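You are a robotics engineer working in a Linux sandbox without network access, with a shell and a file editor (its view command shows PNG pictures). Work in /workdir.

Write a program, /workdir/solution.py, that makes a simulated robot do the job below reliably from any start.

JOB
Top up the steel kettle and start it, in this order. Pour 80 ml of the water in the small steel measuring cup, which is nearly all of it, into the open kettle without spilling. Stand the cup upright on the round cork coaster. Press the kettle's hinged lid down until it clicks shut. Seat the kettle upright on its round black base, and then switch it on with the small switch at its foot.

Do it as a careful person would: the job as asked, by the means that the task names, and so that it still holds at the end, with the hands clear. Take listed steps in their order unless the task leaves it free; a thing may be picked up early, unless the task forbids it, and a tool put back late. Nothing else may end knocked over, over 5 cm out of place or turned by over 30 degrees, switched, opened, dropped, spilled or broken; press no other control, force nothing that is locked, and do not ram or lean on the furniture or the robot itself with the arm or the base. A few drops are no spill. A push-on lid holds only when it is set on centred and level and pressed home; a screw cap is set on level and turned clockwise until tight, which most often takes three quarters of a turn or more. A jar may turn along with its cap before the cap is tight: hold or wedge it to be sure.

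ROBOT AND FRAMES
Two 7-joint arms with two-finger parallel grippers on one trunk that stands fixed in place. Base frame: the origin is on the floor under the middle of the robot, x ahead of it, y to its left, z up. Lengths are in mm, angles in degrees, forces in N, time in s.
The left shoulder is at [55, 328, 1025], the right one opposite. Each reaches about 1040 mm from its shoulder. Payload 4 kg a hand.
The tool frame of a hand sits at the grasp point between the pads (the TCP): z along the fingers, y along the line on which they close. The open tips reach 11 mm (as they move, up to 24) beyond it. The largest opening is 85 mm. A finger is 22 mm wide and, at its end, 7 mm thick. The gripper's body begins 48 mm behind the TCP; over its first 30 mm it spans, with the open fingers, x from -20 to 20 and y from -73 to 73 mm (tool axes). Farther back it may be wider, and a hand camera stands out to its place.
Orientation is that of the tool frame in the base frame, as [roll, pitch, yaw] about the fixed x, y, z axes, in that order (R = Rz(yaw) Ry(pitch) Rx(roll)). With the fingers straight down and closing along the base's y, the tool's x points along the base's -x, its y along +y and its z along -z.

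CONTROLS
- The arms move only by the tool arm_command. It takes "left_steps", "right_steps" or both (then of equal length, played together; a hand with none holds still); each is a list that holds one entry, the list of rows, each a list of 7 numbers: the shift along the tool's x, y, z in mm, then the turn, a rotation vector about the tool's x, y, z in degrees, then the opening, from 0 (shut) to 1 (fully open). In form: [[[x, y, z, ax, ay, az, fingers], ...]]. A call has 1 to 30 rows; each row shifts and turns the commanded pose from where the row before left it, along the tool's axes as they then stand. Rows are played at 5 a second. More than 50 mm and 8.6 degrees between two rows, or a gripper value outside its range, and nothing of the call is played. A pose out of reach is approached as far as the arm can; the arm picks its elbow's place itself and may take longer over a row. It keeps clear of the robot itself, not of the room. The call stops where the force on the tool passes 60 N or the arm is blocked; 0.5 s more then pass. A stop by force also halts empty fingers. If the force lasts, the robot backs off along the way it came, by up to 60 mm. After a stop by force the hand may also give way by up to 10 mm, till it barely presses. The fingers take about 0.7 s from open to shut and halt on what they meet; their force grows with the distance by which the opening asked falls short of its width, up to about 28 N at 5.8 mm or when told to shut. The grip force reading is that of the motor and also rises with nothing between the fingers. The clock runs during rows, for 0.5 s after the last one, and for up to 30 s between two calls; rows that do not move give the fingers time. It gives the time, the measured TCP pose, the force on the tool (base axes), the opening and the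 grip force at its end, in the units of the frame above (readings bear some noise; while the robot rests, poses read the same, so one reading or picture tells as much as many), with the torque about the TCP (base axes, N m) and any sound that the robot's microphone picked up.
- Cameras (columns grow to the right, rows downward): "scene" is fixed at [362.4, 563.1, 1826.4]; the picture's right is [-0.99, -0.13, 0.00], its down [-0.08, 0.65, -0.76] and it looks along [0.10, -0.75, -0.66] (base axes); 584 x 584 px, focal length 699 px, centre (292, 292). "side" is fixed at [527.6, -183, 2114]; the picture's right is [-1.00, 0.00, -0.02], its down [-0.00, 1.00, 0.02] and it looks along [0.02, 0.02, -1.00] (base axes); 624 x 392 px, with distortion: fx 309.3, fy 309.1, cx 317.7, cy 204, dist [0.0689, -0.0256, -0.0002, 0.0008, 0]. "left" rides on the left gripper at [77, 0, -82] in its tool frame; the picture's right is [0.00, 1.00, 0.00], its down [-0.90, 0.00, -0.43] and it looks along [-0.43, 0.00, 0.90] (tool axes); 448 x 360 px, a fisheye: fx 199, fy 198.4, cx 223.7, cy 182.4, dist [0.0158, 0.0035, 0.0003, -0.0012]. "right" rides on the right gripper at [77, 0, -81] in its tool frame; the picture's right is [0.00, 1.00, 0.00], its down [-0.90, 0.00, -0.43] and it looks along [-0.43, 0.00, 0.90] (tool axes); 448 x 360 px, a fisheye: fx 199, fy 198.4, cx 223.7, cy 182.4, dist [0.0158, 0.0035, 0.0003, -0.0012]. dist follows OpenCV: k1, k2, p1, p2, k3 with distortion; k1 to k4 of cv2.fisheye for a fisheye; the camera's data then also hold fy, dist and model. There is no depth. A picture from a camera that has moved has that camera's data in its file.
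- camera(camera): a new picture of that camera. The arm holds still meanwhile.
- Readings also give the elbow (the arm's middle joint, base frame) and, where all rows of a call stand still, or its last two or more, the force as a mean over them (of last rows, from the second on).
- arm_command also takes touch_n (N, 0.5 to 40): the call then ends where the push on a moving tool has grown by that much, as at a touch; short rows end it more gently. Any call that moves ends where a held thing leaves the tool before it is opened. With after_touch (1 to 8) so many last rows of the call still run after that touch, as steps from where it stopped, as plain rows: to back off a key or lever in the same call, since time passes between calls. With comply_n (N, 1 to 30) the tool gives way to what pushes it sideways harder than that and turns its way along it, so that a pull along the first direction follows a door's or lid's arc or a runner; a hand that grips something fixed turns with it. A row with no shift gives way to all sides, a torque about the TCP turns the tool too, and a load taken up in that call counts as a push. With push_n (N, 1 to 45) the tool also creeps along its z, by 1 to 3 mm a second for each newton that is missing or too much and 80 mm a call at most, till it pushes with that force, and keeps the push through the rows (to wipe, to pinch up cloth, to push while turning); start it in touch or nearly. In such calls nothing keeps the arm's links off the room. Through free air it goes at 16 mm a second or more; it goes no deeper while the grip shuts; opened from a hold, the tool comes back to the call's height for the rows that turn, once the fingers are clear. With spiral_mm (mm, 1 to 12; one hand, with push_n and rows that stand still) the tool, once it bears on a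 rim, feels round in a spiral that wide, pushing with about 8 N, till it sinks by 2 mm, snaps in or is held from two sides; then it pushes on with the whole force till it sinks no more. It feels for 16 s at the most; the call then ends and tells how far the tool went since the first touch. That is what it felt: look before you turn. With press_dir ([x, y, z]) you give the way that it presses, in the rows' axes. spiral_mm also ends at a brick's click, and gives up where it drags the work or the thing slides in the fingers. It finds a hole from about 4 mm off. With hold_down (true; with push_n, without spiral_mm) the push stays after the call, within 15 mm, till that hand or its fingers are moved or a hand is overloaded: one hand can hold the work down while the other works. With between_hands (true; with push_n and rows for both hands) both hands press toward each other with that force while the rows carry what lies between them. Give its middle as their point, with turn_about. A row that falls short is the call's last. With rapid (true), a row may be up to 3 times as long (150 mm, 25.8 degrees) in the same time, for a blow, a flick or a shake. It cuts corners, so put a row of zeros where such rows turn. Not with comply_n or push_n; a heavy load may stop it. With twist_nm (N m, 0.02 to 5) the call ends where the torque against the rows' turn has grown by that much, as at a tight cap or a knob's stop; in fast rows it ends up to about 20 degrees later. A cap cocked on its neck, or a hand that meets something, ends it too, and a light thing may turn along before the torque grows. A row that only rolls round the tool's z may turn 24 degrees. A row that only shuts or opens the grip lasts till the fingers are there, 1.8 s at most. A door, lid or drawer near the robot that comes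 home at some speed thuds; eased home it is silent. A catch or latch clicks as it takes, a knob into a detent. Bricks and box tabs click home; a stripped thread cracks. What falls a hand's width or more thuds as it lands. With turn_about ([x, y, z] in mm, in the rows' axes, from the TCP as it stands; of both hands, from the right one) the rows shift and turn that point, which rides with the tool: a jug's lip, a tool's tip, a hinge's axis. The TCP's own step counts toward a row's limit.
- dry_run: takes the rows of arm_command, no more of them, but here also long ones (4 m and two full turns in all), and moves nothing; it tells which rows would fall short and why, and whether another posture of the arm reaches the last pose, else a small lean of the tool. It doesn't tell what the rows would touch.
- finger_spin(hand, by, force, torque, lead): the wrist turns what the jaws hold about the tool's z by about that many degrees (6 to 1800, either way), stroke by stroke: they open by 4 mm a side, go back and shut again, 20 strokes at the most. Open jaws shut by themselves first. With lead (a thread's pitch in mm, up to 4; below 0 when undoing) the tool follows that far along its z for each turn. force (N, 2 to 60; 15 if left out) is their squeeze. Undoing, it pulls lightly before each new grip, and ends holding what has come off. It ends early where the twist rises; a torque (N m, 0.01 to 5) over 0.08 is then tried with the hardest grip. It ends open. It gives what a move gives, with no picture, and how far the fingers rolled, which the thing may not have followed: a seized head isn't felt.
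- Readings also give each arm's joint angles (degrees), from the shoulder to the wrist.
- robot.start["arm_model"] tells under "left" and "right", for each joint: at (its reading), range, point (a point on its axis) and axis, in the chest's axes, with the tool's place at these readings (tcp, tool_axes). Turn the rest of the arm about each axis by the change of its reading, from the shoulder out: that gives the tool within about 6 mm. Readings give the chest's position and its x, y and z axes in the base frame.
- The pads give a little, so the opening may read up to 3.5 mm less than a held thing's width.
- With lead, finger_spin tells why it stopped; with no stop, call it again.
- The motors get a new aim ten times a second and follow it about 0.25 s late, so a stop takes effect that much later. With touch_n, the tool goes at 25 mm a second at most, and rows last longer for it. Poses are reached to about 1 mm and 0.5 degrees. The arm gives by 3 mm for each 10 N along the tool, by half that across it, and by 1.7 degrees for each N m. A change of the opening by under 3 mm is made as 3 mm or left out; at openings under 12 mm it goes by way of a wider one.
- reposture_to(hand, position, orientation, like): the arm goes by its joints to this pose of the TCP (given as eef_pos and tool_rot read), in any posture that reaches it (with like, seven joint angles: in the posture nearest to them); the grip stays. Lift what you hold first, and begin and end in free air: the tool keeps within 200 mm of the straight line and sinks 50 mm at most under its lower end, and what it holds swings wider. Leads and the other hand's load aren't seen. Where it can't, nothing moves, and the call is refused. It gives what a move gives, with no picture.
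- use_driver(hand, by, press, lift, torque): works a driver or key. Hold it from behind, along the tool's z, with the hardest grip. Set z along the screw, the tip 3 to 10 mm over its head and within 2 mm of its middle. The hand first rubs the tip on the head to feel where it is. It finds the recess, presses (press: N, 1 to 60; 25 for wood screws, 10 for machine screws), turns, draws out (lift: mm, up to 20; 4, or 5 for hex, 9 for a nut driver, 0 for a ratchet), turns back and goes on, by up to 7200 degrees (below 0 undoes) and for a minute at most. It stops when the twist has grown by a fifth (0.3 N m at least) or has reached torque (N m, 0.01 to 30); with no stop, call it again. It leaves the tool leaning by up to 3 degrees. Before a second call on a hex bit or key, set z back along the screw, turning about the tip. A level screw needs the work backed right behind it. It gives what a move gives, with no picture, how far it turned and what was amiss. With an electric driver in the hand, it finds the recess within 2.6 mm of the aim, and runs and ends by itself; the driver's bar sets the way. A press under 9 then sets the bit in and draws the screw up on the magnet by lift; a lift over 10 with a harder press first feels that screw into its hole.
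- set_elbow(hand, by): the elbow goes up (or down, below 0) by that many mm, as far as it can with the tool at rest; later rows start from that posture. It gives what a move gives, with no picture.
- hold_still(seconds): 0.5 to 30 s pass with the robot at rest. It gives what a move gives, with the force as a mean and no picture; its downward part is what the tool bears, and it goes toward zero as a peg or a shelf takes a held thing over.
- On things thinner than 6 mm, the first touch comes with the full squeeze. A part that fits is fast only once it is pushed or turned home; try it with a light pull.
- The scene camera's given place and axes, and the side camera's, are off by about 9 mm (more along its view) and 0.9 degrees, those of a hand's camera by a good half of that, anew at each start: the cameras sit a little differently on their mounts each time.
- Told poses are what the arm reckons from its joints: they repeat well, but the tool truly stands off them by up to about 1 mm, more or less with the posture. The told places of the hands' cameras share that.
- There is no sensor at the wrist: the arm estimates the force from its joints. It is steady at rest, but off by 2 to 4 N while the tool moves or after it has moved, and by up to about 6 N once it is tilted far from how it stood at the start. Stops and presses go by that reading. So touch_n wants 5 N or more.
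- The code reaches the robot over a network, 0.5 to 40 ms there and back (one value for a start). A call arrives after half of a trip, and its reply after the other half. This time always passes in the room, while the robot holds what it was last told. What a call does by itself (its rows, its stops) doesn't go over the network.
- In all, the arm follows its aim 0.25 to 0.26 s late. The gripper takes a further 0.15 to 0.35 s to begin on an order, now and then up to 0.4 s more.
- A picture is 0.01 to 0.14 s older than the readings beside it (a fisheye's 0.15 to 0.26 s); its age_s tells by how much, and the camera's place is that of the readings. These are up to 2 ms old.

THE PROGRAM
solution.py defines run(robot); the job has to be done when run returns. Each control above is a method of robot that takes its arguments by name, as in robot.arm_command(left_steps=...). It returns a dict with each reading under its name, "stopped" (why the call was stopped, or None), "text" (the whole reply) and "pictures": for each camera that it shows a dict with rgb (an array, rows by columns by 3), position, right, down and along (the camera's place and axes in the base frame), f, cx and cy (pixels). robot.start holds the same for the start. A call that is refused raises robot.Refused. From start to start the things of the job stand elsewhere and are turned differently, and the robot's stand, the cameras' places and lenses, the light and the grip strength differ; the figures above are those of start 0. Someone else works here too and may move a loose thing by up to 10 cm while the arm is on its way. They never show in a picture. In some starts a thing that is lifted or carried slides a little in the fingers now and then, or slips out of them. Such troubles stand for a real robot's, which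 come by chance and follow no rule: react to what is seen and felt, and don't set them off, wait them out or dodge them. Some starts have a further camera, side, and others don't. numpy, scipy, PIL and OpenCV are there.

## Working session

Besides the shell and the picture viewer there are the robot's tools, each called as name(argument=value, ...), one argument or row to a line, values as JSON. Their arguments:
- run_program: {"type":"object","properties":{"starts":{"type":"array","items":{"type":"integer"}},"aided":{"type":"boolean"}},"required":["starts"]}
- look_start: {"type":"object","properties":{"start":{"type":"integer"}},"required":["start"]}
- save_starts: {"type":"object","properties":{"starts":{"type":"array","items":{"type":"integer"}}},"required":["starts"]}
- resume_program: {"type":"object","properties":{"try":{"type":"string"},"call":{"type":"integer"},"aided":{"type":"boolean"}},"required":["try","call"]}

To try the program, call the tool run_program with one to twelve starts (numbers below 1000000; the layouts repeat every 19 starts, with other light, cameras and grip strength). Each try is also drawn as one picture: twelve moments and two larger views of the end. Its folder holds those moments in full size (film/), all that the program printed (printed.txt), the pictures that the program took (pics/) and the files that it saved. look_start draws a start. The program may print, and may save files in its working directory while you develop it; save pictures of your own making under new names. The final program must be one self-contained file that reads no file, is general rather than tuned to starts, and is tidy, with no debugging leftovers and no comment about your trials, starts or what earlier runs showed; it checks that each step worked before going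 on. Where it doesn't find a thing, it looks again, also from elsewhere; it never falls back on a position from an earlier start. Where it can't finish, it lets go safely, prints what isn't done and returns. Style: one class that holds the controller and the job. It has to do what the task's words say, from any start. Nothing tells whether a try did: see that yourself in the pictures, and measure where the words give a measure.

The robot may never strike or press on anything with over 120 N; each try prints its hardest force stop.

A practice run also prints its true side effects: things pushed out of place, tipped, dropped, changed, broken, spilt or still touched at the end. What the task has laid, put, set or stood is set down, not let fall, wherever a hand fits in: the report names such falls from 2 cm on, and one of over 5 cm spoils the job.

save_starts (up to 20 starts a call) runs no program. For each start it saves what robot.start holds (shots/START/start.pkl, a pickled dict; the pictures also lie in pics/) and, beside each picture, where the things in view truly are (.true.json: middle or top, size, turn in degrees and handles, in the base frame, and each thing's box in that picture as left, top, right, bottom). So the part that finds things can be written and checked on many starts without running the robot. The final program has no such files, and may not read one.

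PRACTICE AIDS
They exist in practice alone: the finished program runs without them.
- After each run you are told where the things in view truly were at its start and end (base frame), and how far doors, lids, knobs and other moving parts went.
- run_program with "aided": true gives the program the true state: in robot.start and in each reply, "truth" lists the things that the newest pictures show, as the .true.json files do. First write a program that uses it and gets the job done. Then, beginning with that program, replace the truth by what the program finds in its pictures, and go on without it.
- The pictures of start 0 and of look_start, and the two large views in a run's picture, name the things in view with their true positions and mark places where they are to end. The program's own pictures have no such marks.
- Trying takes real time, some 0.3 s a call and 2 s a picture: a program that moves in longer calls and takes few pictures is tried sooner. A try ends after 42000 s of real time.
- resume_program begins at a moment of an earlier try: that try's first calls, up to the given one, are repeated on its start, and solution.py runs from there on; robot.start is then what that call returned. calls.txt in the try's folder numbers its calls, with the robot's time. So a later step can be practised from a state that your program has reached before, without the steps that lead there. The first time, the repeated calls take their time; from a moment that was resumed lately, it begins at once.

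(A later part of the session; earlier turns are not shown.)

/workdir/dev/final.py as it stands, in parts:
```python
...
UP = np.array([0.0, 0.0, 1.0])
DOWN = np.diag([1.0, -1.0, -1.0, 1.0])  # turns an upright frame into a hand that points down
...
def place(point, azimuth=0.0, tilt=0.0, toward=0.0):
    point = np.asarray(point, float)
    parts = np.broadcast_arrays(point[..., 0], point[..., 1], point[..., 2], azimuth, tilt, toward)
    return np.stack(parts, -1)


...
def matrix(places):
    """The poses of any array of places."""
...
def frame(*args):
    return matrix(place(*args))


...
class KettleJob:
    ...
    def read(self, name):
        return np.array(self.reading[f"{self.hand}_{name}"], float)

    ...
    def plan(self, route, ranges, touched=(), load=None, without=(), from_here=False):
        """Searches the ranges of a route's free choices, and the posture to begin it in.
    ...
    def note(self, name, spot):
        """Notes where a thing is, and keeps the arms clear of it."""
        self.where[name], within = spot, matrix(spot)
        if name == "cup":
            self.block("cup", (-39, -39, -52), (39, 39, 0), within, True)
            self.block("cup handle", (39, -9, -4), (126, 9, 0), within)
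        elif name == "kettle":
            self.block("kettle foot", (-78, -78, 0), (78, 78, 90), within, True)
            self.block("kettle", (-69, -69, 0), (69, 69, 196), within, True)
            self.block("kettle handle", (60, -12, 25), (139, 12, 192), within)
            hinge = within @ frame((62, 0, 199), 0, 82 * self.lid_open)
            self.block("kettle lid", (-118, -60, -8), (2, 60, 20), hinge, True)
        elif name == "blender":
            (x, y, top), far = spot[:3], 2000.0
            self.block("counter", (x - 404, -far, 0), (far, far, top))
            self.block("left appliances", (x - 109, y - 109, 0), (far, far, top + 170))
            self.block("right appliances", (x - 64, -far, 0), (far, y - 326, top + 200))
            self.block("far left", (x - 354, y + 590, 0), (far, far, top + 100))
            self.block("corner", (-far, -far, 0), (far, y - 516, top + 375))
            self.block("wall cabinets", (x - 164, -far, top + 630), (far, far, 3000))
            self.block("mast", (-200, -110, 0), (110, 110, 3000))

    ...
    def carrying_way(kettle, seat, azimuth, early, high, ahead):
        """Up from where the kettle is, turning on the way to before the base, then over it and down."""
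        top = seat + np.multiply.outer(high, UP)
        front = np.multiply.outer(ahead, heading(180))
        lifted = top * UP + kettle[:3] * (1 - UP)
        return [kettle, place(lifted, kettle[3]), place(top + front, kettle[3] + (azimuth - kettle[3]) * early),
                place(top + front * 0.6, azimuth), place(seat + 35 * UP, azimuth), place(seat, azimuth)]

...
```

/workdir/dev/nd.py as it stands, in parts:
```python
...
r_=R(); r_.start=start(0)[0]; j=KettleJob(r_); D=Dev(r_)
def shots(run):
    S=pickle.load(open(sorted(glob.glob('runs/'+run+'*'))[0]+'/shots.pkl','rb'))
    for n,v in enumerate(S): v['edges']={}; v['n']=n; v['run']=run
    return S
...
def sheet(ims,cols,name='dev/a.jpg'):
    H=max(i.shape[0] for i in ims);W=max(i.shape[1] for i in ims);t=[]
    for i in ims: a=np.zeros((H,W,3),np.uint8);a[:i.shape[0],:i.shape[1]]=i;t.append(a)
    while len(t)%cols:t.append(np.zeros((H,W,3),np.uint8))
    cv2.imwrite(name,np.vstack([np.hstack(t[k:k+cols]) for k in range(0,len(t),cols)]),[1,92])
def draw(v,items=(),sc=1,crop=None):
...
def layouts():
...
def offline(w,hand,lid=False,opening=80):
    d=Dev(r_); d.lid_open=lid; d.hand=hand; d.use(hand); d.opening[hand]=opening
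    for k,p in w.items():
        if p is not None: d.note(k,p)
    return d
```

resume_program(
  try="026_start60",
  call=113,
  aided=true,
)

```text
start 60: the program ran to its end; ended at 283 s after 35 calls; force stops 0; side effects: none; picture: runs/036_start60/film.png
truly, at the start (base frame, mm): measuring cup middle [410.0, -101.0, 940.0], turned 48.0 degrees; kettle middle [450.0, -321.0, 1012.0], turned -168.0 degrees; cork coaster middle [406.0, 248.0, 916.0], turned -30.0 degrees; kettle lid middle [428.0, -326.0, 1170.0], turned to 81.9 degrees (shut 0.0, open 82.0); kettle base top [741.0, -366.0, 931.0], turned 180.0 degrees; kettle switch middle [406.0, -232.0, 936.0], turned to 0.0 degrees (shut 0.0, open 14.0); knotted salt sachet middle [425.0, 485.0, 955.0], turned 180.0 degrees; broccoli floret middle [632.0, 187.0, 1052.0], turned -104.0 degrees; blender base dial middle [617.0, -182.0, 984.0], turned to 0.0 degrees (shut 0.0, open 140.0); broccoli floret middle [652.0, 208.0, 1008.0], turned -107.0 degrees; broccoli floret middle [633.0, 151.0, 1013.0], turned -31.0 degrees; broccoli floret middle [691.0, 216.0, 1027.0], turned 177.0 degrees; broccoli floret middle [675.0, 164.0, 1038.0], turned 90.0 degrees; broccoli floret middle [662.0, 116.0, 1032.0], turned -129.0 degrees; broccoli floret middle [707.0, 232.0, 981.0], turned 49.0 degrees; broccoli floret middle [650.0, 107.0, 988.0], turned 165.0 degrees
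truly, at the end (base frame, mm): measuring cup middle [384.0, 281.0, 945.0], turned 120.0 degrees; kettle middle [713.0, -384.0, 1028.0], turned -144.0 degrees; cork coaster middle [407.0, 246.0, 917.0], turned -30.0 degrees; kettle lid middle [736.0, -368.0, 1129.0], turned to -0.0 degrees (shut 0.0, open 82.0); kettle base top [741.0, -366.0, 931.0], turned 180.0 degrees; kettle switch middle [637.0, -320.0, 952.0], turned to 0.0 degrees (shut 0.0, open 14.0); kettle base middle [741.0, -366.0, 925.0], turned -150.0 degrees; blender base dial middle [617.0, -182.0, 984.0], turned to 0.0 degrees (shut 0.0, open 140.0); toaster cancel button middle [641.0, -611.0, 951.0], slid to -0.0 (shut 0.0, open 2.0); blender base middle [715.0, -165.0, 996.0], turned -80.0 degrees; toaster lever middle [740.0, -645.0, 1035.0], slid to -0.0 (shut 0.0, open 74.0); kettle base cord middle [881.0, -413.0, 952.0]; toaster browning dial middle [636.0, -671.0, 951.0], turned to 100.0 degrees (shut 0.0, open 250.0); toaster middle [757.0, -645.0, 1006.0], turned -92.0 degrees; kettle base plug middle [928.0, -400.0, 1075.0], turned -90.0 degrees; knotted salt sachet middle [425.0, 485.0, 955.0], turned 180.0 degrees
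truly, parts that move: kettle lid turns from 0 (shut) to 82 (open) degrees: 81.9 at the start, -0 to 81.9 on the way, -0 at the end; kettle switch turns from 0 (shut) to 14 (open) degrees: 0 at the start, 0 to 0 on the way, 0 at the end; blender base dial turns from 0 (shut) to 140 (open) degrees: 0 at the start, 0 to 0 on the way, 0 at the end; coffee maker lid turns from 0 (shut) to 100 (open) degrees: -0 at the start, -0 to -0 on the way, -0 at the end; toaster lever slides from 0 (shut) to 74 (open) mm: -0 at the start, -0 to -0 on the way, -0 at the end; toaster cancel button slides from 0 (shut) to 2 (open) mm: -0 at the start, -0 to -0 on the way, -0 at the end; toaster browning dial turns from 0 (shut) to 250 (open) degrees: 100 at the start, 100 to 100 on the way, 100 at the end
[216.42359456   0.32624807  35.1673963  129.19485338]
in t 251.9 [1.  0.7 0.4] yaw -0 tilt 0 w 80.2 0.2 1.7
rolled t 253.5 [0.8 0.6 0.1] yaw -0 tilt 0 w 80.2 0.0 0.0
shut t 254.8 [0.2 0.8 2.6] yaw -0 tilt 0 w 61.2 15.8 1.5
MOVED kettle [490.0, -345.0, 1012.0] -71.0 -> [491.0, -345.0, 1039.0] -71.0 t 257.4 step 0
lift t 257.4 [0.6 1.4 2.3] yaw -0 tilt 2 w 60.9 19.0 -13.7
MOVED kettle [491.0, -345.0, 1039.0] -71.0 -> [492.0, -345.0, 1066.0] -72.0 t 258.5 step 0
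[ 480. -315.  965.  289.] t 258.5 [0.8 2.8 2.8] yaw -1 tilt 2 w 60.9 18.7 -13.9
MOVED kettle [492.0, -345.0, 1066.0] -72.0 -> [553.0, -371.0, 1065.0] -85.0 t 260.5 step 0
[ 545. -341.  965.  277.] t 260.5 [0.6 4.5 2.3] yaw -2 tilt 2 w 60.9 19.3 -13.3
MOVED kettle [553.0, -371.0, 1065.0] -85.0 -> [611.0, -398.0, 1071.0] -96.0 t 263.8 step 0
[ 611. -366.  965.  265.] t 263.8 [0.4 3.3 2.6] yaw -2 tilt 2 w 60.9 18.6 -14.6
MOVED kettle [611.0, -398.0, 1071.0] -96.0 -> [623.0, -393.0, 1067.0] -120.0 t 267.1 step 0
[ 637. -366.  965.  241.] t 267.1 [-0.4  2.2  3.2] yaw -1 tilt 2 w 60.9 18.2 -12.1
MOVED kettle [623.0, -393.0, 1067.0] -120.0 -> [639.0, -387.0, 1065.0] -146.0 t 269.3 step 0
[ 663. -366.  965.  216.] t 269.3 [-0.2  5.1  2.5] yaw -3 tilt 2 w 60.9 18.0 -13.5
MOVED kettle [639.0, -387.0, 1065.0] -146.0 -> [715.0, -386.0, 1064.0] -145.0 t 271.3 step 0
[ 740. -366.  965.  216.] t 271.3 [-0.   2.5  2.4] yaw -2 tilt 2 w 60.9 18.8 -13.2
MOVED kettle [715.0, -386.0, 1064.0] -145.0 -> [714.0, -385.0, 1030.0] -143.0 t 277.0 step 0
down t 277.0 [0.3 0.8 3. ] yaw 0 tilt 2 w 60.5 18.2 -5.9
open t 279.4 [-0.  -0.3  4.2] yaw -1 tilt 0 w 79.9 0.0 1.6
unrolled t 281.0 [ 1.3 -0.3  4.7] yaw -1 tilt 0 w 79.9 0.0 2.3
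back t 282.5 [ 1.2 55.1  3.8] yaw -1 tilt 0 w 80.2 0.0 0.3
[-1.57380984  1.00216677  0.        ]
t 282 fill None pics 15
```

```bash
cd /workdir; cat > dev/k2.py <<'E'
import numpy as np
from scipy.interpolate import CubicSpline
from scipy.optimize import least_squares
c=np.array([(68,177.5,12),(92,177.7,11.5),(111.5,172,11.3),(122,152,11.2),(124,114,10.7),(126.4,78,10.3),(121,55.5,10),(106,45.5,10),(82,39,10.5)])
s=np.r_[0,np.cumsum(np.linalg.norm(np.diff(c,axis=0),axis=1))]; B=CubicSpline(s,c)(np.arange(0,s[-1],0.1))
def contact(x,z,w,ga,side,T):
    g=np.radians(ga); u=np.array([-np.sin(g),np.cos(g)])*side; v=np.array([np.cos(g),np.sin(g)])
    C=np.array([x,z])+u*(w/2+T/2); p=B[:,:2]-C; a=np.clip(p@u,-T/2,T/2); b=np.clip(p@v,-11,11); q=a[:,None]*u+b[:,None]*v
    d=np.linalg.norm(p-q,axis=1)-B[:,2]; i=d.argmin(); n=(p-q)[i]; return d[i],C+q[i],n/np.linalg.norm(n),u
for T in (7,10):
  for ga in (38,42,46):
    for z in (118,122,126,130,134):
        r=least_squares(lambda k:[contact(k[0],z,k[1],ga,sd,T)[0]+0.7 for sd in (1,-1)],[123,62],diff_step=1e-3).x
        (_,p1,n1,u1),(_,p2,n2,u2)=[contact(r[0],z,r[1],ga,sd,T) for sd in (1,-1)]
        cr=lambda a,b:a[0]*b[1]-a[1]*b[0]; G=np.array([15,80])
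        N=np.linalg.solve([[n1[0],n2[0]],[cr(p1-G,n1),cr(p2-G,n2)]],[0,0]) 
        # moment about the contact 2 fixes N1; report what share of the weight the shape carries
        N1=-cr(G-p2,[0,-13.7])/cr(p1-p2,n1); N2=-N1*n1[0]/n2[0]; up=N1*n1[1]+N2*n2[1]
        print(T,ga,z,'x %.1f w %.1f'%tuple(r),'carried %.1f'%up,'motor %.1f'%((-N1*n1@u1-N2*n2@u2)/2),'open80 gap %.1f'%contact(r[0],z,80,ga,1,T)[0],'open70 %.1f'%contact(r[0],z,70,ga,1,T)[0])
E
python dev/k2.py | awk '$3>=122'; cat > dev/h4.py <<'E'
exec(open('/workdir/dev/nd.py').read())
S=shots(sys.argv[1]); j.lid_open=False
sheet([draw(S[int(n)],[],2.5)[330:,:] for n in sys.argv[2:]],1)
E
python dev/h4.py 036 2 4
```

```text
7 38 122 x 122.7 w 70.8 carried 7.6 motor 9.0 open80 gap -1.4 open70 -0.8
7 38 126 x 122.2 w 68.8 carried 20.1 motor -0.1 open80 gap -5.0 open70 -2.5
7 38 130 x 121.9 w 63.5 carried 21.1 motor -0.1 open80 gap -8.8 open70 -6.0
7 38 134 x 121.7 w 58.5 carried 22.2 motor 0.2 open80 gap -11.4 open70 -9.6
7 42 122 x 123.4 w 60.9 carried 5.1 motor 13.4 open80 gap 0.8 open70 1.2
7 42 126 x 122.5 w 62.9 carried 7.7 motor 11.1 open80 gap -2.9 open70 -0.3
7 42 130 x 121.8 w 61.7 carried 22.8 motor -0.1 open80 gap -6.7 open70 -3.8
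7 42 134 x 121.5 w 57.1 carried 24.2 motor 0.1 open80 gap -10.6 open70 -7.6
7 46 122 x 123.7 w 53.6 carried 3.5 motor 17.6 open80 gap 3.1 open70 3.4
7 46 126 x 123.0 w 54.7 carried 5.8 motor 15.9 open80 gap -0.8 open70 1.9
7 46 130 x 122.0 w 56.7 carried 8.8 motor 13.2 open80 gap -4.6 open70 -1.7
7 46 134 x 121.4 w 55.5 carried 26.6 motor -0.1 open80 gap -8.5 open70 -5.5
10 38 122 x 122.7 w 70.8 carried 7.6 motor 9.0 open80 gap -3.1 open70 -0.8
10 38 126 x 122.7 w 65.0 carried 21.7 motor -1.0 open80 gap -6.9 open70 -4.1
10 38 130 x 122.7 w 59.1 carried 21.7 motor -0.2 open80 gap -10.9 open70 -7.8
10 38 134 x 145.9 w -10.0 carried 159.2 motor 17984894159221540.0 open80 gap -11.3 open70 -11.3
10 42 122 x 123.4 w 60.9 carried 5.1 motor 13.4 open80 gap -0.9 open70 1.2
10 42 126 x 122.5 w 62.9 carried 7.7 motor 11.1 open80 gap -4.7 open70 -1.7
10 42 130 x 122.3 w 59.0 carried 25.1 motor -1.6 open80 gap -8.7 open70 -5.6
10 42 134 x 122.4 w 53.3 carried 25.7 motor -0.6 open80 gap -11.4 open70 -9.5
10 46 122 x 123.7 w 53.6 carried 3.5 motor 17.6 open80 gap 1.3 open70 3.4
10 46 126 x 123.0 w 54.7 carried 5.8 motor 15.9 open80 gap -2.6 open70 0.4
10 46 130 x 120.5 w 61.3 carried 32.6 motor -6.8 open80 gap -6.5 open70 -3.2
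10 46 134 x 122.0 w 53.1 carried 29.1 motor -2.0 open80 gap -10.5 open70 -7.4/workdir/dev/k2.py:9: RuntimeWarning: invalid value encountered in divide
  d=np.linalg.norm(p-q,axis=1)-B[:,2]; i=d.argmin(); n=(p-q)[i]; return d[i],C+q[i],n/np.linalg.norm(n),u
```

View /workdir/dev/a.jpg

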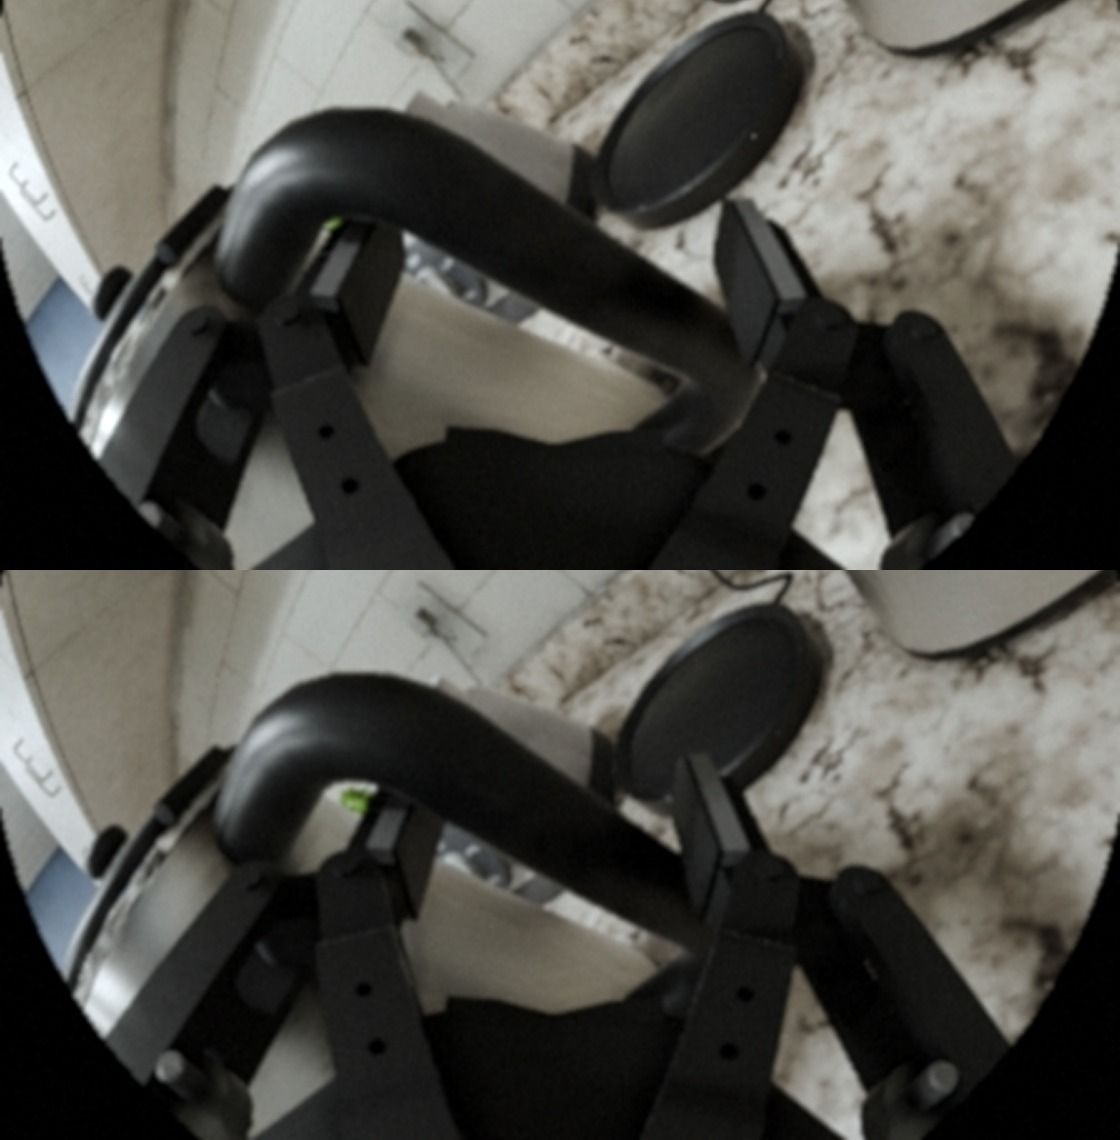

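```bash
cd /workdir; cat > dev/k1.py <<'E'
exec(open('/workdir/dev/nd.py').read())
import io,contextlib
L=layouts()
def kg(skew,rise,z=128,ga=42): return frame((122.5,0,z),skew)@frame(0*UP,0,rise,90)@frame(0*UP,ga,90,-90)@DOWN
cases=[(n,(0,0)) for n in (0,3,5,6,7,11,13,18)]+[(11,(-50,-70)),(5,(-50,-80)),(2,(60,80)),(8,(80,-60))]
for i,(n,dd) in enumerate(cases):
    if i%2!=int(sys.argv[1]): continue
    w=dict(L[n]); w['kettle']=place(w['kettle'][:3]+(*dd,0),292); w['cup']=place(w['coaster'][:3]+57*UP,110); out=[]
    for rr in ((225,262),(262,305)):
        d=offline(w,'right',opening=70); seat=w['base'][:3]+16*UP
        def route(first,rise,azimuth,*carry):
            kettle=place(w['kettle'][:3],first)
            grip=kg(0,rise); before=kettle+place(-55*(matrix(kettle)@grip)[...,:3,2])
            cost=(rise+2)/10+((azimuth-222)/20)**2+(carry[1]/200)**2
            return [before+place(110*UP),before]+d.carrying_way(kettle,seat,azimuth,*carry),grip,cost
        with contextlib.redirect_stdout(io.StringIO()):
            try: ch,q=d.plan(route,[rr,(-2,20),(208,232),(0,1),(35,180),(80,200)],("counter",),d.KETTLE_POINTS,"kettle")
            except RuntimeError: pass
        r,(P,*o)=d.laststrain; P=P[r.argmin()]
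        out.append(d.log[-1][13:].replace("'",'').replace(' appliances','')+' j4 %.0f j6 %.0f'%(P[:,3].max(),abs(P[:,5]).max()))
    print(n,w['kettle'][:2].round(),w['base'][:2],*out,sep=' | ')
E
python dev/k1.py 0 > /tmp/a0 & python dev/k1.py 1 > /tmp/a1; wait; cat /tmp/a0 /tmp/a1 | sort -n | sed 's/\. / /g; s/\.\]/]/g; s/  */ /g'
```

```text
Traceback (most recent call last):
  File "<string>", line 1097, in plan
  File "<string>", line 396, in plan
  File "/workdir/dev/k1.py", line 15, in route
    return [before+place(110*UP),before]+d.carrying_way(kettle,seat,azimuth,*carry),grip,cost
                                         ~~~~~~~~~~~~~~^^^^^^^^^^^^^^^^^^^^^^^^^^^^
  File "<string>", line 918, in carrying_way
ValueError: operands could not be broadcast together with shapes (3,6) (3,) 

During handling of the above exception, another exception occurred:

Traceback (most recent call last):
  File "/workdir/dev/k1.py", line 17, in <module>
    try: ch,q=d.plan(route,[rr,(-2,20),(208,232),(0,1),(35,180),(80,200)],("counter",),d.KETTLE_POINTS,"kettle")
              ~~~~~~^^^^^^^^^^^^^^^^^^^^^^^^^^^^^^^^^^^^^^^^^^^^^^^^^^^^^^^^^^^^^^^^^^^^^^^^^^^^^^^^^^^^^^^^^^^^
  File "<string>", line 1099, in plan
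AttributeError: 'Dev' object has no attribute 'laststrain'
Traceback (most recent call last):
  File "<string>", line 1097, in plan
  File "<string>", line 396, in plan
  File "/workdir/dev/k1.py", line 15, in route
    return [before+place(110*UP),before]+d.carrying_way(kettle,seat,azimuth,*carry),grip,cost
                                         ~~~~~~~~~~~~~~^^^^^^^^^^^^^^^^^^^^^^^^^^^^
  File "<string>", line 918, in carrying_way
ValueError: operands could not be broadcast together with shapes (3,6) (3,) 

During handling of the above exception, another exception occurred:

Traceback (most recent call last):
  File "/workdir/dev/k1.py", line 17, in <module>
    try: ch,q=d.plan(route,[rr,(-2,20),(208,232),(0,1),(35,180),(80,200)],("counter",),d.KETTLE_POINTS,"kettle")
              ~~~~~~^^^^^^^^^^^^^^^^^^^^^^^^^^^^^^^^^^^^^^^^^^^^^^^^^^^^^^^^^^^^^^^^^^^^^^^^^^^^^^^^^^^^^^^^^^^^
  File "<string>", line 1099, in plan
AttributeError: 'Dev' object has no attribute 'laststrain'
```

```bash
cd /workdir; ls; ls dev dev/q; wc -l dev/q/*.py; cat dev/mq.sh
```

```text
__pycache__
dev
pics
runs
shots
solution.py
start0
dev:
a.jpg
a.png
b.jpg
cache_009_start1.pkl
cache_023_start19.pkl
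cache_023_start2.pkl
cache_023_start24.pkl
cache_023_start32.pkl
cam.py
data.py
e1.py
e10.py
e11.py
e12.py
e2.py
e3.py
e4.py
e5.py
e6.py
e7.py
e8.py
e9.py
final.py
fitnull.py
g1.py
g2.py
g3.py
g4.py
g5.py
g6.py
g7.py
g8.py
g9.py
h1.py
h2.py
h3.py
h4.py
k1.py
k2.py
kin.py
lib0.py
m0.jpg
m12.jpg
m18.jpg
m6.jpg
mk.sh
mont.py
mq.sh
nd.py
o1.py
o10.py
o11.py
o12.py
o2.py
o3.py
o4.py
o5.py
o6.py
o7.py
o8.py
o9.py
off.py
offk.py
offplan.py
offplan2.py
p
q
res.py
sh.py
shapes.py
summ.py
sv.py
t1.py
t2.py
tab.py
tl.py
x1.py
x2.py
x3.py

dev/q:
1_head.py
2_motion.py
3_plan.py
4_sight.py
5_things.py
6_job.py
z_dev.py
  175 dev/q/1_head.py
  127 dev/q/2_motion.py
  118 dev/q/3_plan.py
  119 dev/q/4_sight.py
  149 dev/q/5_things.py
  336 dev/q/6_job.py
   91 dev/q/z_dev.py
 1115 total
#!/bin/bash
cd /workdir/dev; cat q/[1-6]_*.py > final.py; cat final.py q/z_dev.py $1 > ../solution.py; python -m py_compile ../solution.py; wc -l final.py
```

```bash
cd /workdir/dev/q; cat 1_head.py 2_motion.py 3_plan.py
```

```text
"""Top up the kettle from the measuring cup, shut it, seat it on its base and switch it on.

Lengths are in mm and angles in degrees. A place is six numbers: a point, the azimuth of a thing's
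handle, a tilt and the heading of that tilt. A pose is a 4 x 4 transform.
"""
from contextlib import suppress
from itertools import combinations

import cv2
import numpy as np
from numpy.linalg import inv, norm
from scipy.interpolate import CubicSpline
from scipy.optimize import least_squares
from scipy.spatial.transform import Rotation

UP = np.array([0.0, 0.0, 1.0])
DOWN = np.diag([1.0, -1.0, -1.0, 1.0])  # turns an upright frame into a hand that points down


def heading(degrees):
    angle = np.radians(degrees)
    return np.stack([np.cos(angle), np.sin(angle), np.zeros_like(angle)], -1)


def wrap(degrees):
    return (degrees + 180.0) % 360.0 - 180.0


def place(point, azimuth=0.0, tilt=0.0, toward=0.0):
    point = np.asarray(point, float)
    parts = np.broadcast_arrays(point[..., 0], point[..., 1], point[..., 2], azimuth, tilt, toward)
    return np.stack(parts, -1)


def upright(pose):
    """The place of a pose, without its tilt."""
    return place(pose[:3, 3], np.degrees(np.arctan2(pose[1, 0], pose[0, 0])) % 360)


def matrix(places):
    """The poses of any array of places."""
    flat = places.reshape(-1, 6)
    angles = np.column_stack([flat[:, 5], flat[:, 4], flat[:, 3] - flat[:, 5]])
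    result = np.tile(np.eye(4), (len(flat), 1, 1))
    result[:, :3, :3] = Rotation.from_euler("ZYZ", angles, degrees=True).as_matrix()
    result[:, :3, 3] = flat[:, :3]
    return result.reshape(places.shape[:-1] + (4, 4))


def frame(*args):
    return matrix(place(*args))


def displaced(changes):
    """The poses that are shifted by three numbers and turned by a rotation vector of three more."""
    result = frame(changes[..., :3])
    result[..., :3, :3] = Rotation.from_rotvec(changes[..., 3:], degrees=True).as_matrix()
    return result


def displacement(pose):
    return np.r_[pose[:3, 3], Rotation.from_matrix(pose[:3, :3]).as_rotvec(degrees=True)]


def beyond(change, noise):
    """A measured change, with as much of it left out as may be mere noise."""
    return change ** 3 / (change ** 2 + np.square(noise))


def apply(pose, points):
    return points @ np.swapaxes(pose[..., :3, :3], -1, -2) + pose[..., None, :3, 3]


def project(view, points):
    """The pixels at which a fisheye view shows points."""
    pose = view["pose"].astype(np.float32)
    x, y, z = np.moveaxis((np.float32(points) - pose[:3, 3]) @ pose[:3, :3], -1, 0)
    off = np.hypot(x, y) + 1e-6
    angle = np.minimum(np.arctan2(off, z), 1.6)
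    scale = angle / off * np.polyval(np.float32([*view["dist"][::-1], 1]), angle * angle)
    return np.stack([view["cx"] + view["f"] * scale * x, view["cy"] + view["fy"] * scale * y], -1)


def sample(image, pixels):
    """An image's values at any array of pixels; zero outside it."""
    flat = np.float32(pixels).reshape(-1, 2)
    rows = np.pad(flat, ((0, -len(flat) % 1024), (0, 0))).reshape(-1, 1024, 2)
    values = cv2.remap(image, rows, None, cv2.INTER_LINEAR).reshape(-1, *image.shape[2:])
    return values[:len(flat)].reshape(pixels.shape[:-1] + image.shape[2:])


def stroke(points, outward, thick=0.0, side=0, dark=True):
    """Samples of an outline, a row each: point, tangent, outward way, half thickness, side, darkness.

    With side 1 a sample shows only from outside, with -1 only from inside. A dark outline is
    darker within than without; any other may be either."""
    columns = [points, np.gradient(points, axis=0), outward, np.reshape(thick, (-1, 1)), [side], [dark]]
    return np.float32(np.hstack([np.broadcast_to(c, (len(points), np.shape(c)[-1])) for c in columns]))


def ring(radius, height, arc=(0, 360), **look):
    outward = heading(np.arange(arc[0] + 5, arc[1], 10))
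    return stroke(radius * outward + height * UP, outward, **look)


def rod(corners):
    """Both flanks of a dark rod that runs through corners given as x, z and half its thickness."""
    reach = np.r_[0, np.cumsum(norm(np.diff(corners, axis=0), axis=1))]
    x, z, thick = CubicSpline(reach, corners)(np.arange(0, reach[-1], 7)).T
    points = np.column_stack([x, 0 * x, z])
    return np.vstack([stroke(points[::way], 0 * UP, thick[::way]) for way in (1, -1)])


def strip(start, end, half, height, **look):
    """Both edges of a level strip along x."""
    along = np.outer(np.arange(start, end, 5), heading(0)) + height * UP
    return np.vstack([stroke(along + half * heading(a), heading(a), **look) for a in (90, -90)])


def moved(pose, outline):
    turned = outline[:, :9].reshape(-1, 3, 3) @ pose[:3, :3].T + np.outer([1, 0, 0], pose[:3, 3])
    return np.float32(np.hstack([turned.reshape(-1, 9), outline[:, 9:]]))


class KettleJob:
    """The left hand pours and puts the cup away; the right one shuts, seats and starts the kettle."""

    COUNTER = 914.0
    ATTEMPTS = 12
    REST = np.array([0.0, -33.0, 0.0, 97.0, 0.0, 72.0, 0.0])
    SURVEY = np.array([REST, [8, -10, 0, 74, 0, 82, -60], [33, -12, 0, 76, 0, 85, 50]])
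    TIP = frame(24 * UP) @ DOWN  # the tool's pose when its shut fingertips are at a place

    # Balls (x, y, z, radius) that cover the hand behind its fingers, in the tool frame.
    HAND = np.array([[0, 40, -62, 24], [0, -40, -62, 24], [0, 0, -105, 44], [0, 0, -160, 45],
                     [0, 0, -230, 47], [80, 0, -92, 26], [48, 0, -125, 26], [52, 0, -180, 34],
                     [52, 0, -235, 34], [-42, 0, -130, 28]], float)

    # A thing's x runs along its handle. The cup's origin is amid its rim, any other under its foot.
    CUP_POINTS = np.array([27 * heading(a) + z * UP for a in range(0, 360, 45) for z in (-12, -40)]
                          + [[95, 0, -2], [115, 0, -2]])
    KETTLE_POINTS = np.array([r * heading(a) + z * UP for a in range(0, 360, 30) for r, z in ((66, 12), (52, 184))]
                             + [113 * heading(-60) + 24 * UP, [127, 0, 70], [122, 0, 155]])
    CUP_RIM = ring(39.7, 0, dark=False)
    LID = ring(56, 197, (-140, 140), thick=3.3)
    RAISED_LID = moved(frame((60, 0, 197), 0, 84.5) @ frame((-60, 0, -197)), LID)
    MOUTH = np.vstack([ring(55.3, 195, (30, 150)), ring(55.3, 195, (210, 330))])
    FITTINGS = np.vstack([rod([(68, 177.5, 12), (92, 177.7, 11.5), (111.5, 172, 11.3), (122, 152, 11.2),
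                               (124, 114, 10.7), (126.4, 78, 10.3), (121, 55.5, 10), (106, 45.5, 10),
                               (82, 39, 10.5)]), moved(frame(0 * UP, -60), strip(100, 125, 13, 22))])
    # For each thing: the round part of its outline, and the other parts.
    OUTLINES = {"cup": [CUP_RIM, strip(48, 120, 8.7, -2, dark=False)],
                "open kettle": [MOUTH, RAISED_LID, FITTINGS],
                "kettle": [LID, FITTINGS],
                "base": [np.vstack([ring(90, 20, side=-1), ring(89, 0, side=1)])],
                "coaster": [ring(48, 2)],
                "blender": [ring(57, 165, dark=False)]}
    LEAST_MATCH = {"cup": 0.17, "kettle": 0.21, "base": 0.22, "coaster": 0.22, "blender": 0.16}

    def __init__(self, robot):
        self.robot = robot
        self.reading = robot.start
        self.random = np.random.default_rng(0)
        self.opening = {"left": 85.0, "right": 85.0}
        self.aim, self.mount, self.correction = {}, {}, {}
        for self.hand in self.opening:
            self.aim[self.hand] = self.pose()
            self.mount[self.hand] = inv(self.pose()) @ self.viewpoint(robot.start["pictures"][self.hand])
            self.correction[self.hand] = np.eye(4)
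        self.where, self.solids = {}, {}
        self.grip = None  # the tool's pose within the thing that it takes
        self.trail = []  # the tool's poses since it took that thing
        self.lid_open, self.fill = True, None
        self.clicks = self.surveys = self.done = 0

    # ---------------------------------------------------------------- controls

    def call(self, control, **arguments):
        self.reading = {**self.reading, **getattr(self.robot, control)(**arguments)}
        self.clicks += self.reading["text"].partition("heard")[2].count("click")
        return self.reading

    def read(self, name):
        return np.array(self.reading[f"{self.hand}_{name}"], float)

    def pose(self):
        result = frame(self.read("eef_pos"))
        result[:3, :3] = Rotation.from_euler("xyz", self.read("tool_rot"), degrees=True).as_matrix()
        return result

    def play(self, poses, speed=150.0, turning=35.0, **feel):
        """Moves the tool through poses at mm/s and deg/s; tells whether it went without a stop."""
        now, rows = self.aim[self.hand], []
        for goal in np.reshape(poses, (-1, 4, 4)):
            shift, turn = np.split(displacement(inv(now) @ goal), 2)
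            count = int(5 * max(norm(shift) / speed, norm(turn) / turning)) + 1
            for _ in range(count):
                rows.append([*(shift / count), *(turn / count), self.opening[self.hand] / 85])
                shift = Rotation.from_rotvec(-turn / count, degrees=True).apply(shift)
            now = goal
            if self.trail:
                self.trail.append(goal)
        for part in np.array_split(np.array(rows), (len(rows) + 29) // 30):
            if self.call("arm_command", **{self.hand + "_steps": [part.tolist()]}, **feel)["stopped"]:
                self.aim[self.hand] = self.pose()
                return False
        self.aim[self.hand] = now
        return True

    def move(self, poses, speed=150.0, turning=35.0, **feel):
        """Moves the tool through poses, to the last of which it has to get."""
        if not self.play(poses, speed, turning, **feel):
            raise RuntimeError(self.reading["stopped"])
        if norm(self.read("eef_pos") - self.aim[self.hand][:3, 3]) > 15:
            self.aim[self.hand] = self.pose()
            raise RuntimeError("the arm fell short of its goal")

    def shift(self, offset, speed=100.0):
        self.move(frame(offset) @ self.aim[self.hand], speed)

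    def lower(self, depth, force):
        """Goes slowly down until the tool, or what it holds, bears on something with that force."""
        self.play(frame(-depth * UP) @ self.aim[self.hand], 9, touch_n=force)

    def follow(self, places, speed=120.0, turning=30.0, **feel):
        """Moves the thing that the tool holds, or is about to take, through places."""
        poses = matrix(self.between(places, speed / 5, turning / 5)) @ self.grip
        self.move(poses, min(speed * 2, 240), min(turning * 2, 42), **feel)

    def fingers(self, opening):
        self.opening[self.hand] = opening
        if not any(self.play(self.aim[self.hand]) for _ in range(3)):
            raise RuntimeError("the fingers were stopped")

    def holding(self):
        return self.read("grip_width") > max(self.opening[self.hand] + 1.5, 10) and self.read("finger_force") > 6

    def take(self, opening):
        self.fingers(opening)
        self.trail = [self.aim[self.hand]]
        if not self.holding():
            raise RuntimeError("the fingers missed the handle")

    def release(self):
        self.trail = []
        self.fingers(45 if self.opening[self.hand] < 40 else 80)

    def let_go(self):
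        """Carries what the hand holds back along its way, sets it down there and draws the hand back."""
        trail, self.trail = np.array(self.trail), []
        if len(trail) and self.holding():
            nearest = np.abs((trail - self.pose())[:, :3] * [100, 100, 100, 1]).sum((1, 2)).argmin()
            self.play([self.aim[self.hand], *trail[nearest:0:-1]], 80, 20)
            self.lower(self.read("eef_pos")[2] - trail[0, 2, 3] + 2, 10)
        if len(trail):
            self.release()
        if self.read("eef_pos")[2] < self.COUNTER + 260:
            self.move(self.aim[self.hand] @ frame(-55 * UP), 60)
            self.shift(60 * UP)

    def reposture(self, posture):
        goal = self.forward(posture)[0]
        angles = Rotation.from_matrix(goal[:3, :3]).as_euler("xyz", degrees=True)
        self.call("reposture_to", hand=self.hand, position=goal[:3, 3].tolist(),
                  orientation=angles.tolist(), like=posture.tolist())
        self.aim[self.hand] = self.pose()
        if self.reading["stopped"]:
            raise RuntimeError(self.reading["stopped"])

    def swing(self, posture):
        """Goes straight through joint space, in stages short enough to leave the way no choice."""
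        start = self.read("joint angles")
        for stage in np.linspace(start, posture, int(np.abs(posture - start).max() / 60) + 2)[1:]:
            self.reposture(stage)

    def travel(self, posture):
        """Takes the empty hand to a posture: directly, by way of rest, or after drawing back first."""
        for _ in range(3):
            here = self.read("joint angles")
            ways = np.linspace([here, here, self.REST], [posture, self.REST, posture], 40, axis=1)
            direct, out, back = self.strain(ways)
            ends = self.strain(np.array([[here], [posture]])).max()
            if min(direct, out) < ends + 0.4:
                break
            self.play(frame(25 * UP) @ self.pose() @ frame(-50 * UP))
        if direct > ends + 0.15 and direct > max(out, back):
            self.swing(self.REST)
        self.swing(posture)

    def rest(self):
        if np.abs(self.read("joint angles") - self.REST).max() > 5:
            self.travel(self.REST)

    def use(self, hand):
        """Makes this the working hand, and puts the other one to rest."""
        if hand != self.hand:
            self.rest()
        self.hand = hand
        side = -330 if hand == "left" else 330
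        self.block("resting hand", (-240, side - 80, 1240), (350, side + 80, 1600))
        self.block("resting arm", (-240, side - 60, 0), (130, side + 60, 1600))

    # ---------------------------------------------------------------- planning

    def forward(self, postures):
        """The tool's pose and each joint's point and axis, for any array of postures."""
        model, chest = self.robot.start["arm_model"][self.hand], np.array(self.robot.start["chest position"])
        angles = np.radians(postures - model["at"])[..., None, None]
        turn, offset = np.eye(3), np.zeros(postures.shape[:-1] + (3,))
        points, axes = [], []
        for i, (pivot, axis) in enumerate(zip(model["point"] + chest, np.array(model["axis"]))):
            points.append(turn @ pivot + offset)
            axes.append(turn @ axis + 0 * offset)
            cross, angle = np.cross(np.eye(3), axis / norm(axis)), angles[..., i, :, :]
            turn = turn @ (np.eye(3) + np.sin(angle) * cross + (1 - np.cos(angle)) * (cross @ cross))
            offset = points[-1] - turn @ pivot
        pose = np.tile(np.eye(4), postures.shape[:-1] + (1, 1))
        pose[..., :3, :3] = turn @ np.transpose(model["tool_axes"])
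        pose[..., :3, 3] = turn @ (model["tcp"] + chest) + offset
        return pose, np.stack(points, -2), np.stack(axes, -2)

    def track(self, postures, goals, rounds):
        """Draws postures to goal poses with the least joint motion, as the arm itself does."""
        for _ in range(rounds):
            pose, points, axes = self.forward(postures)
            twist = Rotation.from_matrix(goals[:, :3, :3] @ pose[:, :3, :3].swapaxes(1, 2)).as_rotvec()
            error = np.hstack([(goals[:, :3, 3] - pose[:, :3, 3]) / 1000, twist])
            lever = np.concatenate([np.cross(axes, (pose[:, None, :3, 3] - points) / 1000), axes], 2)
            step = lever @ np.linalg.solve(lever.swapaxes(1, 2) @ lever + 2e-5 * np.eye(6), error[..., None])
            step = np.degrees(step[..., 0])
            postures = postures + step / np.maximum(1, np.abs(step).max(1, keepdims=True) / 35)
        return postures

    def block(self, name, low, high, within=np.eye(4), round_=False):
        """Enters a box, or the upright cylinder inside it, as something to keep clear of."""
        low, high = np.array(low, float), np.array(high, float)
        self.solids[name] = (inv(within @ frame((low + high) / 2)), (high - low) / 2, round_)

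    def gaps(self, postures, touched=(), load=None, without=()):
        """The least gap to each solid along each row of postures.

        The fingers and the load (centres of balls in the tool frame) may meet the solids touched."""
        pose, points, _ = self.forward(postures)
        arm = [points[..., a, :] * (1 - s) + points[..., b, :] * s
               for a, b, s in ((1, 3, 0.6), (1, 3, 1.0), (3, 5, 0.35), (3, 5, 0.7), (3, 5, 1.0))]
        spread = self.opening[self.hand] / 2
        balls = np.vstack([self.HAND, [[0, side * (spread + out), z, size] for side in (-1, 1)
                                       for out, z, size in ((0, 12, 12), (8, -12, 14), (12, -36, 17))]])
        parts = [np.stack(arm, -2), apply(pose, balls[:, :3])]
        radii = np.r_[[50.0] * len(arm), balls[:, 3]]
        if load is not None:
            parts.append(apply(pose, load[:, None]))
            radii = np.r_[radii, [12.0] * load.shape[1]]
        centres = np.concatenate(parts, -2).astype(np.float32)
        result = {}
        for name, (inverse, half, round_) in self.solids.items():
            if name.startswith(without):
                continue
            count = len(arm) + len(self.HAND) if name in touched else len(radii)
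            inverse, half = inverse.astype(np.float32), half.astype(np.float32)
            x, y, z = np.abs(inverse[:3, :3] @ centres[..., :count, :].reshape(-1, 3).T + inverse[:3, 3:])
            out = [np.hypot(x, y) - half[0], z - half[2]] if round_ else [x - half[0], y - half[1], z - half[2]]
            gap = np.sqrt(sum(np.maximum(part, 0) ** 2 for part in out)) + np.minimum(np.max(out, 0), 0)
            result[name] = (gap.reshape(len(postures), -1, count) - radii[:count]).min((1, 2))
        return result

    def strain(self, postures, touched=(), load=None, without=()):
        """A cost for each row of postures that grows steeply as it meets a solid or a joint's limit."""
        low, high = np.transpose(self.robot.start["arm_model"][self.hand]["range"])
        spare = np.minimum(postures - low, high - postures).min(1)
        spare[:, 3] = np.minimum(spare[:, 3], postures[..., 3].min(1) - 12)
        gaps = self.gaps(postures, touched, load, without)
        slack = np.column_stack([spare / 5] + [gap / 12 for gap in gaps.values()])
        return np.where(slack > 0, np.exp(-np.abs(slack)), 1 - 3 * slack).sum(1)

    @staticmethod
    def between(places, stride=45.0, turn=15.0):
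        """Fills in a list of places, or of arrays of them, at even strides."""
        places = np.broadcast_arrays(*places)
        result = [places[0]]
        for start, end in zip(places, places[1:]):
            change = np.abs(end - start)
            count = max(norm(change[..., :3], axis=-1).max() / stride, change[..., 3:5].max() / turn)
            result.extend(np.linspace(start, end, int(count) + 2)[1:])
        return np.stack(result, -2)

    def plan(self, route, ranges, touched=(), load=None, without=(), from_here=False):
        """Searches the ranges of a route's free choices, and the posture to begin it in.

        route(*choices) gives places, the tool's pose within them and a cost of its own;
        load holds points within those places. Returns the choices and the first posture."""
        low, high = np.array(ranges, float).T
        choices = self.random.uniform(low, high, (800, len(low)))
        seeds = self.random.uniform([-80, -3, -80, 97, -90, -38, -175], [80, 37, 80, 97, 90, 122, 175], (800, 7))
        for spread in (0.15, 0.08, 0.04, 0.0):
            places, grip, cost = route(*choices.T)
            grip = np.broadcast_to(grip, (len(choices), 4, 4))
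            poses = matrix(self.between(places) + np.zeros((len(choices), 1, 1))) @ grip[:, None]
            if from_here:
                postures = [self.track(np.tile(self.read("joint angles"), (len(choices), 1)), poses[:, 0], 2)]
            else:
                postures = [wrap(self.track(seeds, poses[:, 0], 14))]
                cost = cost + self.strain(np.linspace(self.REST, postures[0], 24, axis=1))
            for goals in poses.swapaxes(0, 1)[1:]:
                postures.append(self.track(postures[-1], goals, 2))
            postures = np.stack(postures, 1)
            carried = None if load is None else apply(inv(grip), load)
            miss = np.abs(self.forward(postures)[0] - poses)[..., :3, :] * [60, 60, 60, 1]
            travel = np.abs(np.diff(postures, axis=1)).sum((1, 2)) + np.abs(postures[:, 0] - self.REST).sum(1)
            cost = cost + self.strain(postures, touched, carried, without) + miss.max((1, 2, 3)) / 10 + travel / 3000
            parents = np.repeat(np.argsort(cost)[:20], 12)
            noise = self.random.normal(0, spread, (len(parents), len(low) + 7))
            noise[::12] = 0
            choices = np.clip(choices[parents] + noise[:, 7:] * (high - low), low, high)
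            seeds = postures[parents, 0] + noise[:, :7] * 150
        if cost.min() > 4:
            raise RuntimeError("no clear way was found")
        return choices[0], seeds[0]
```

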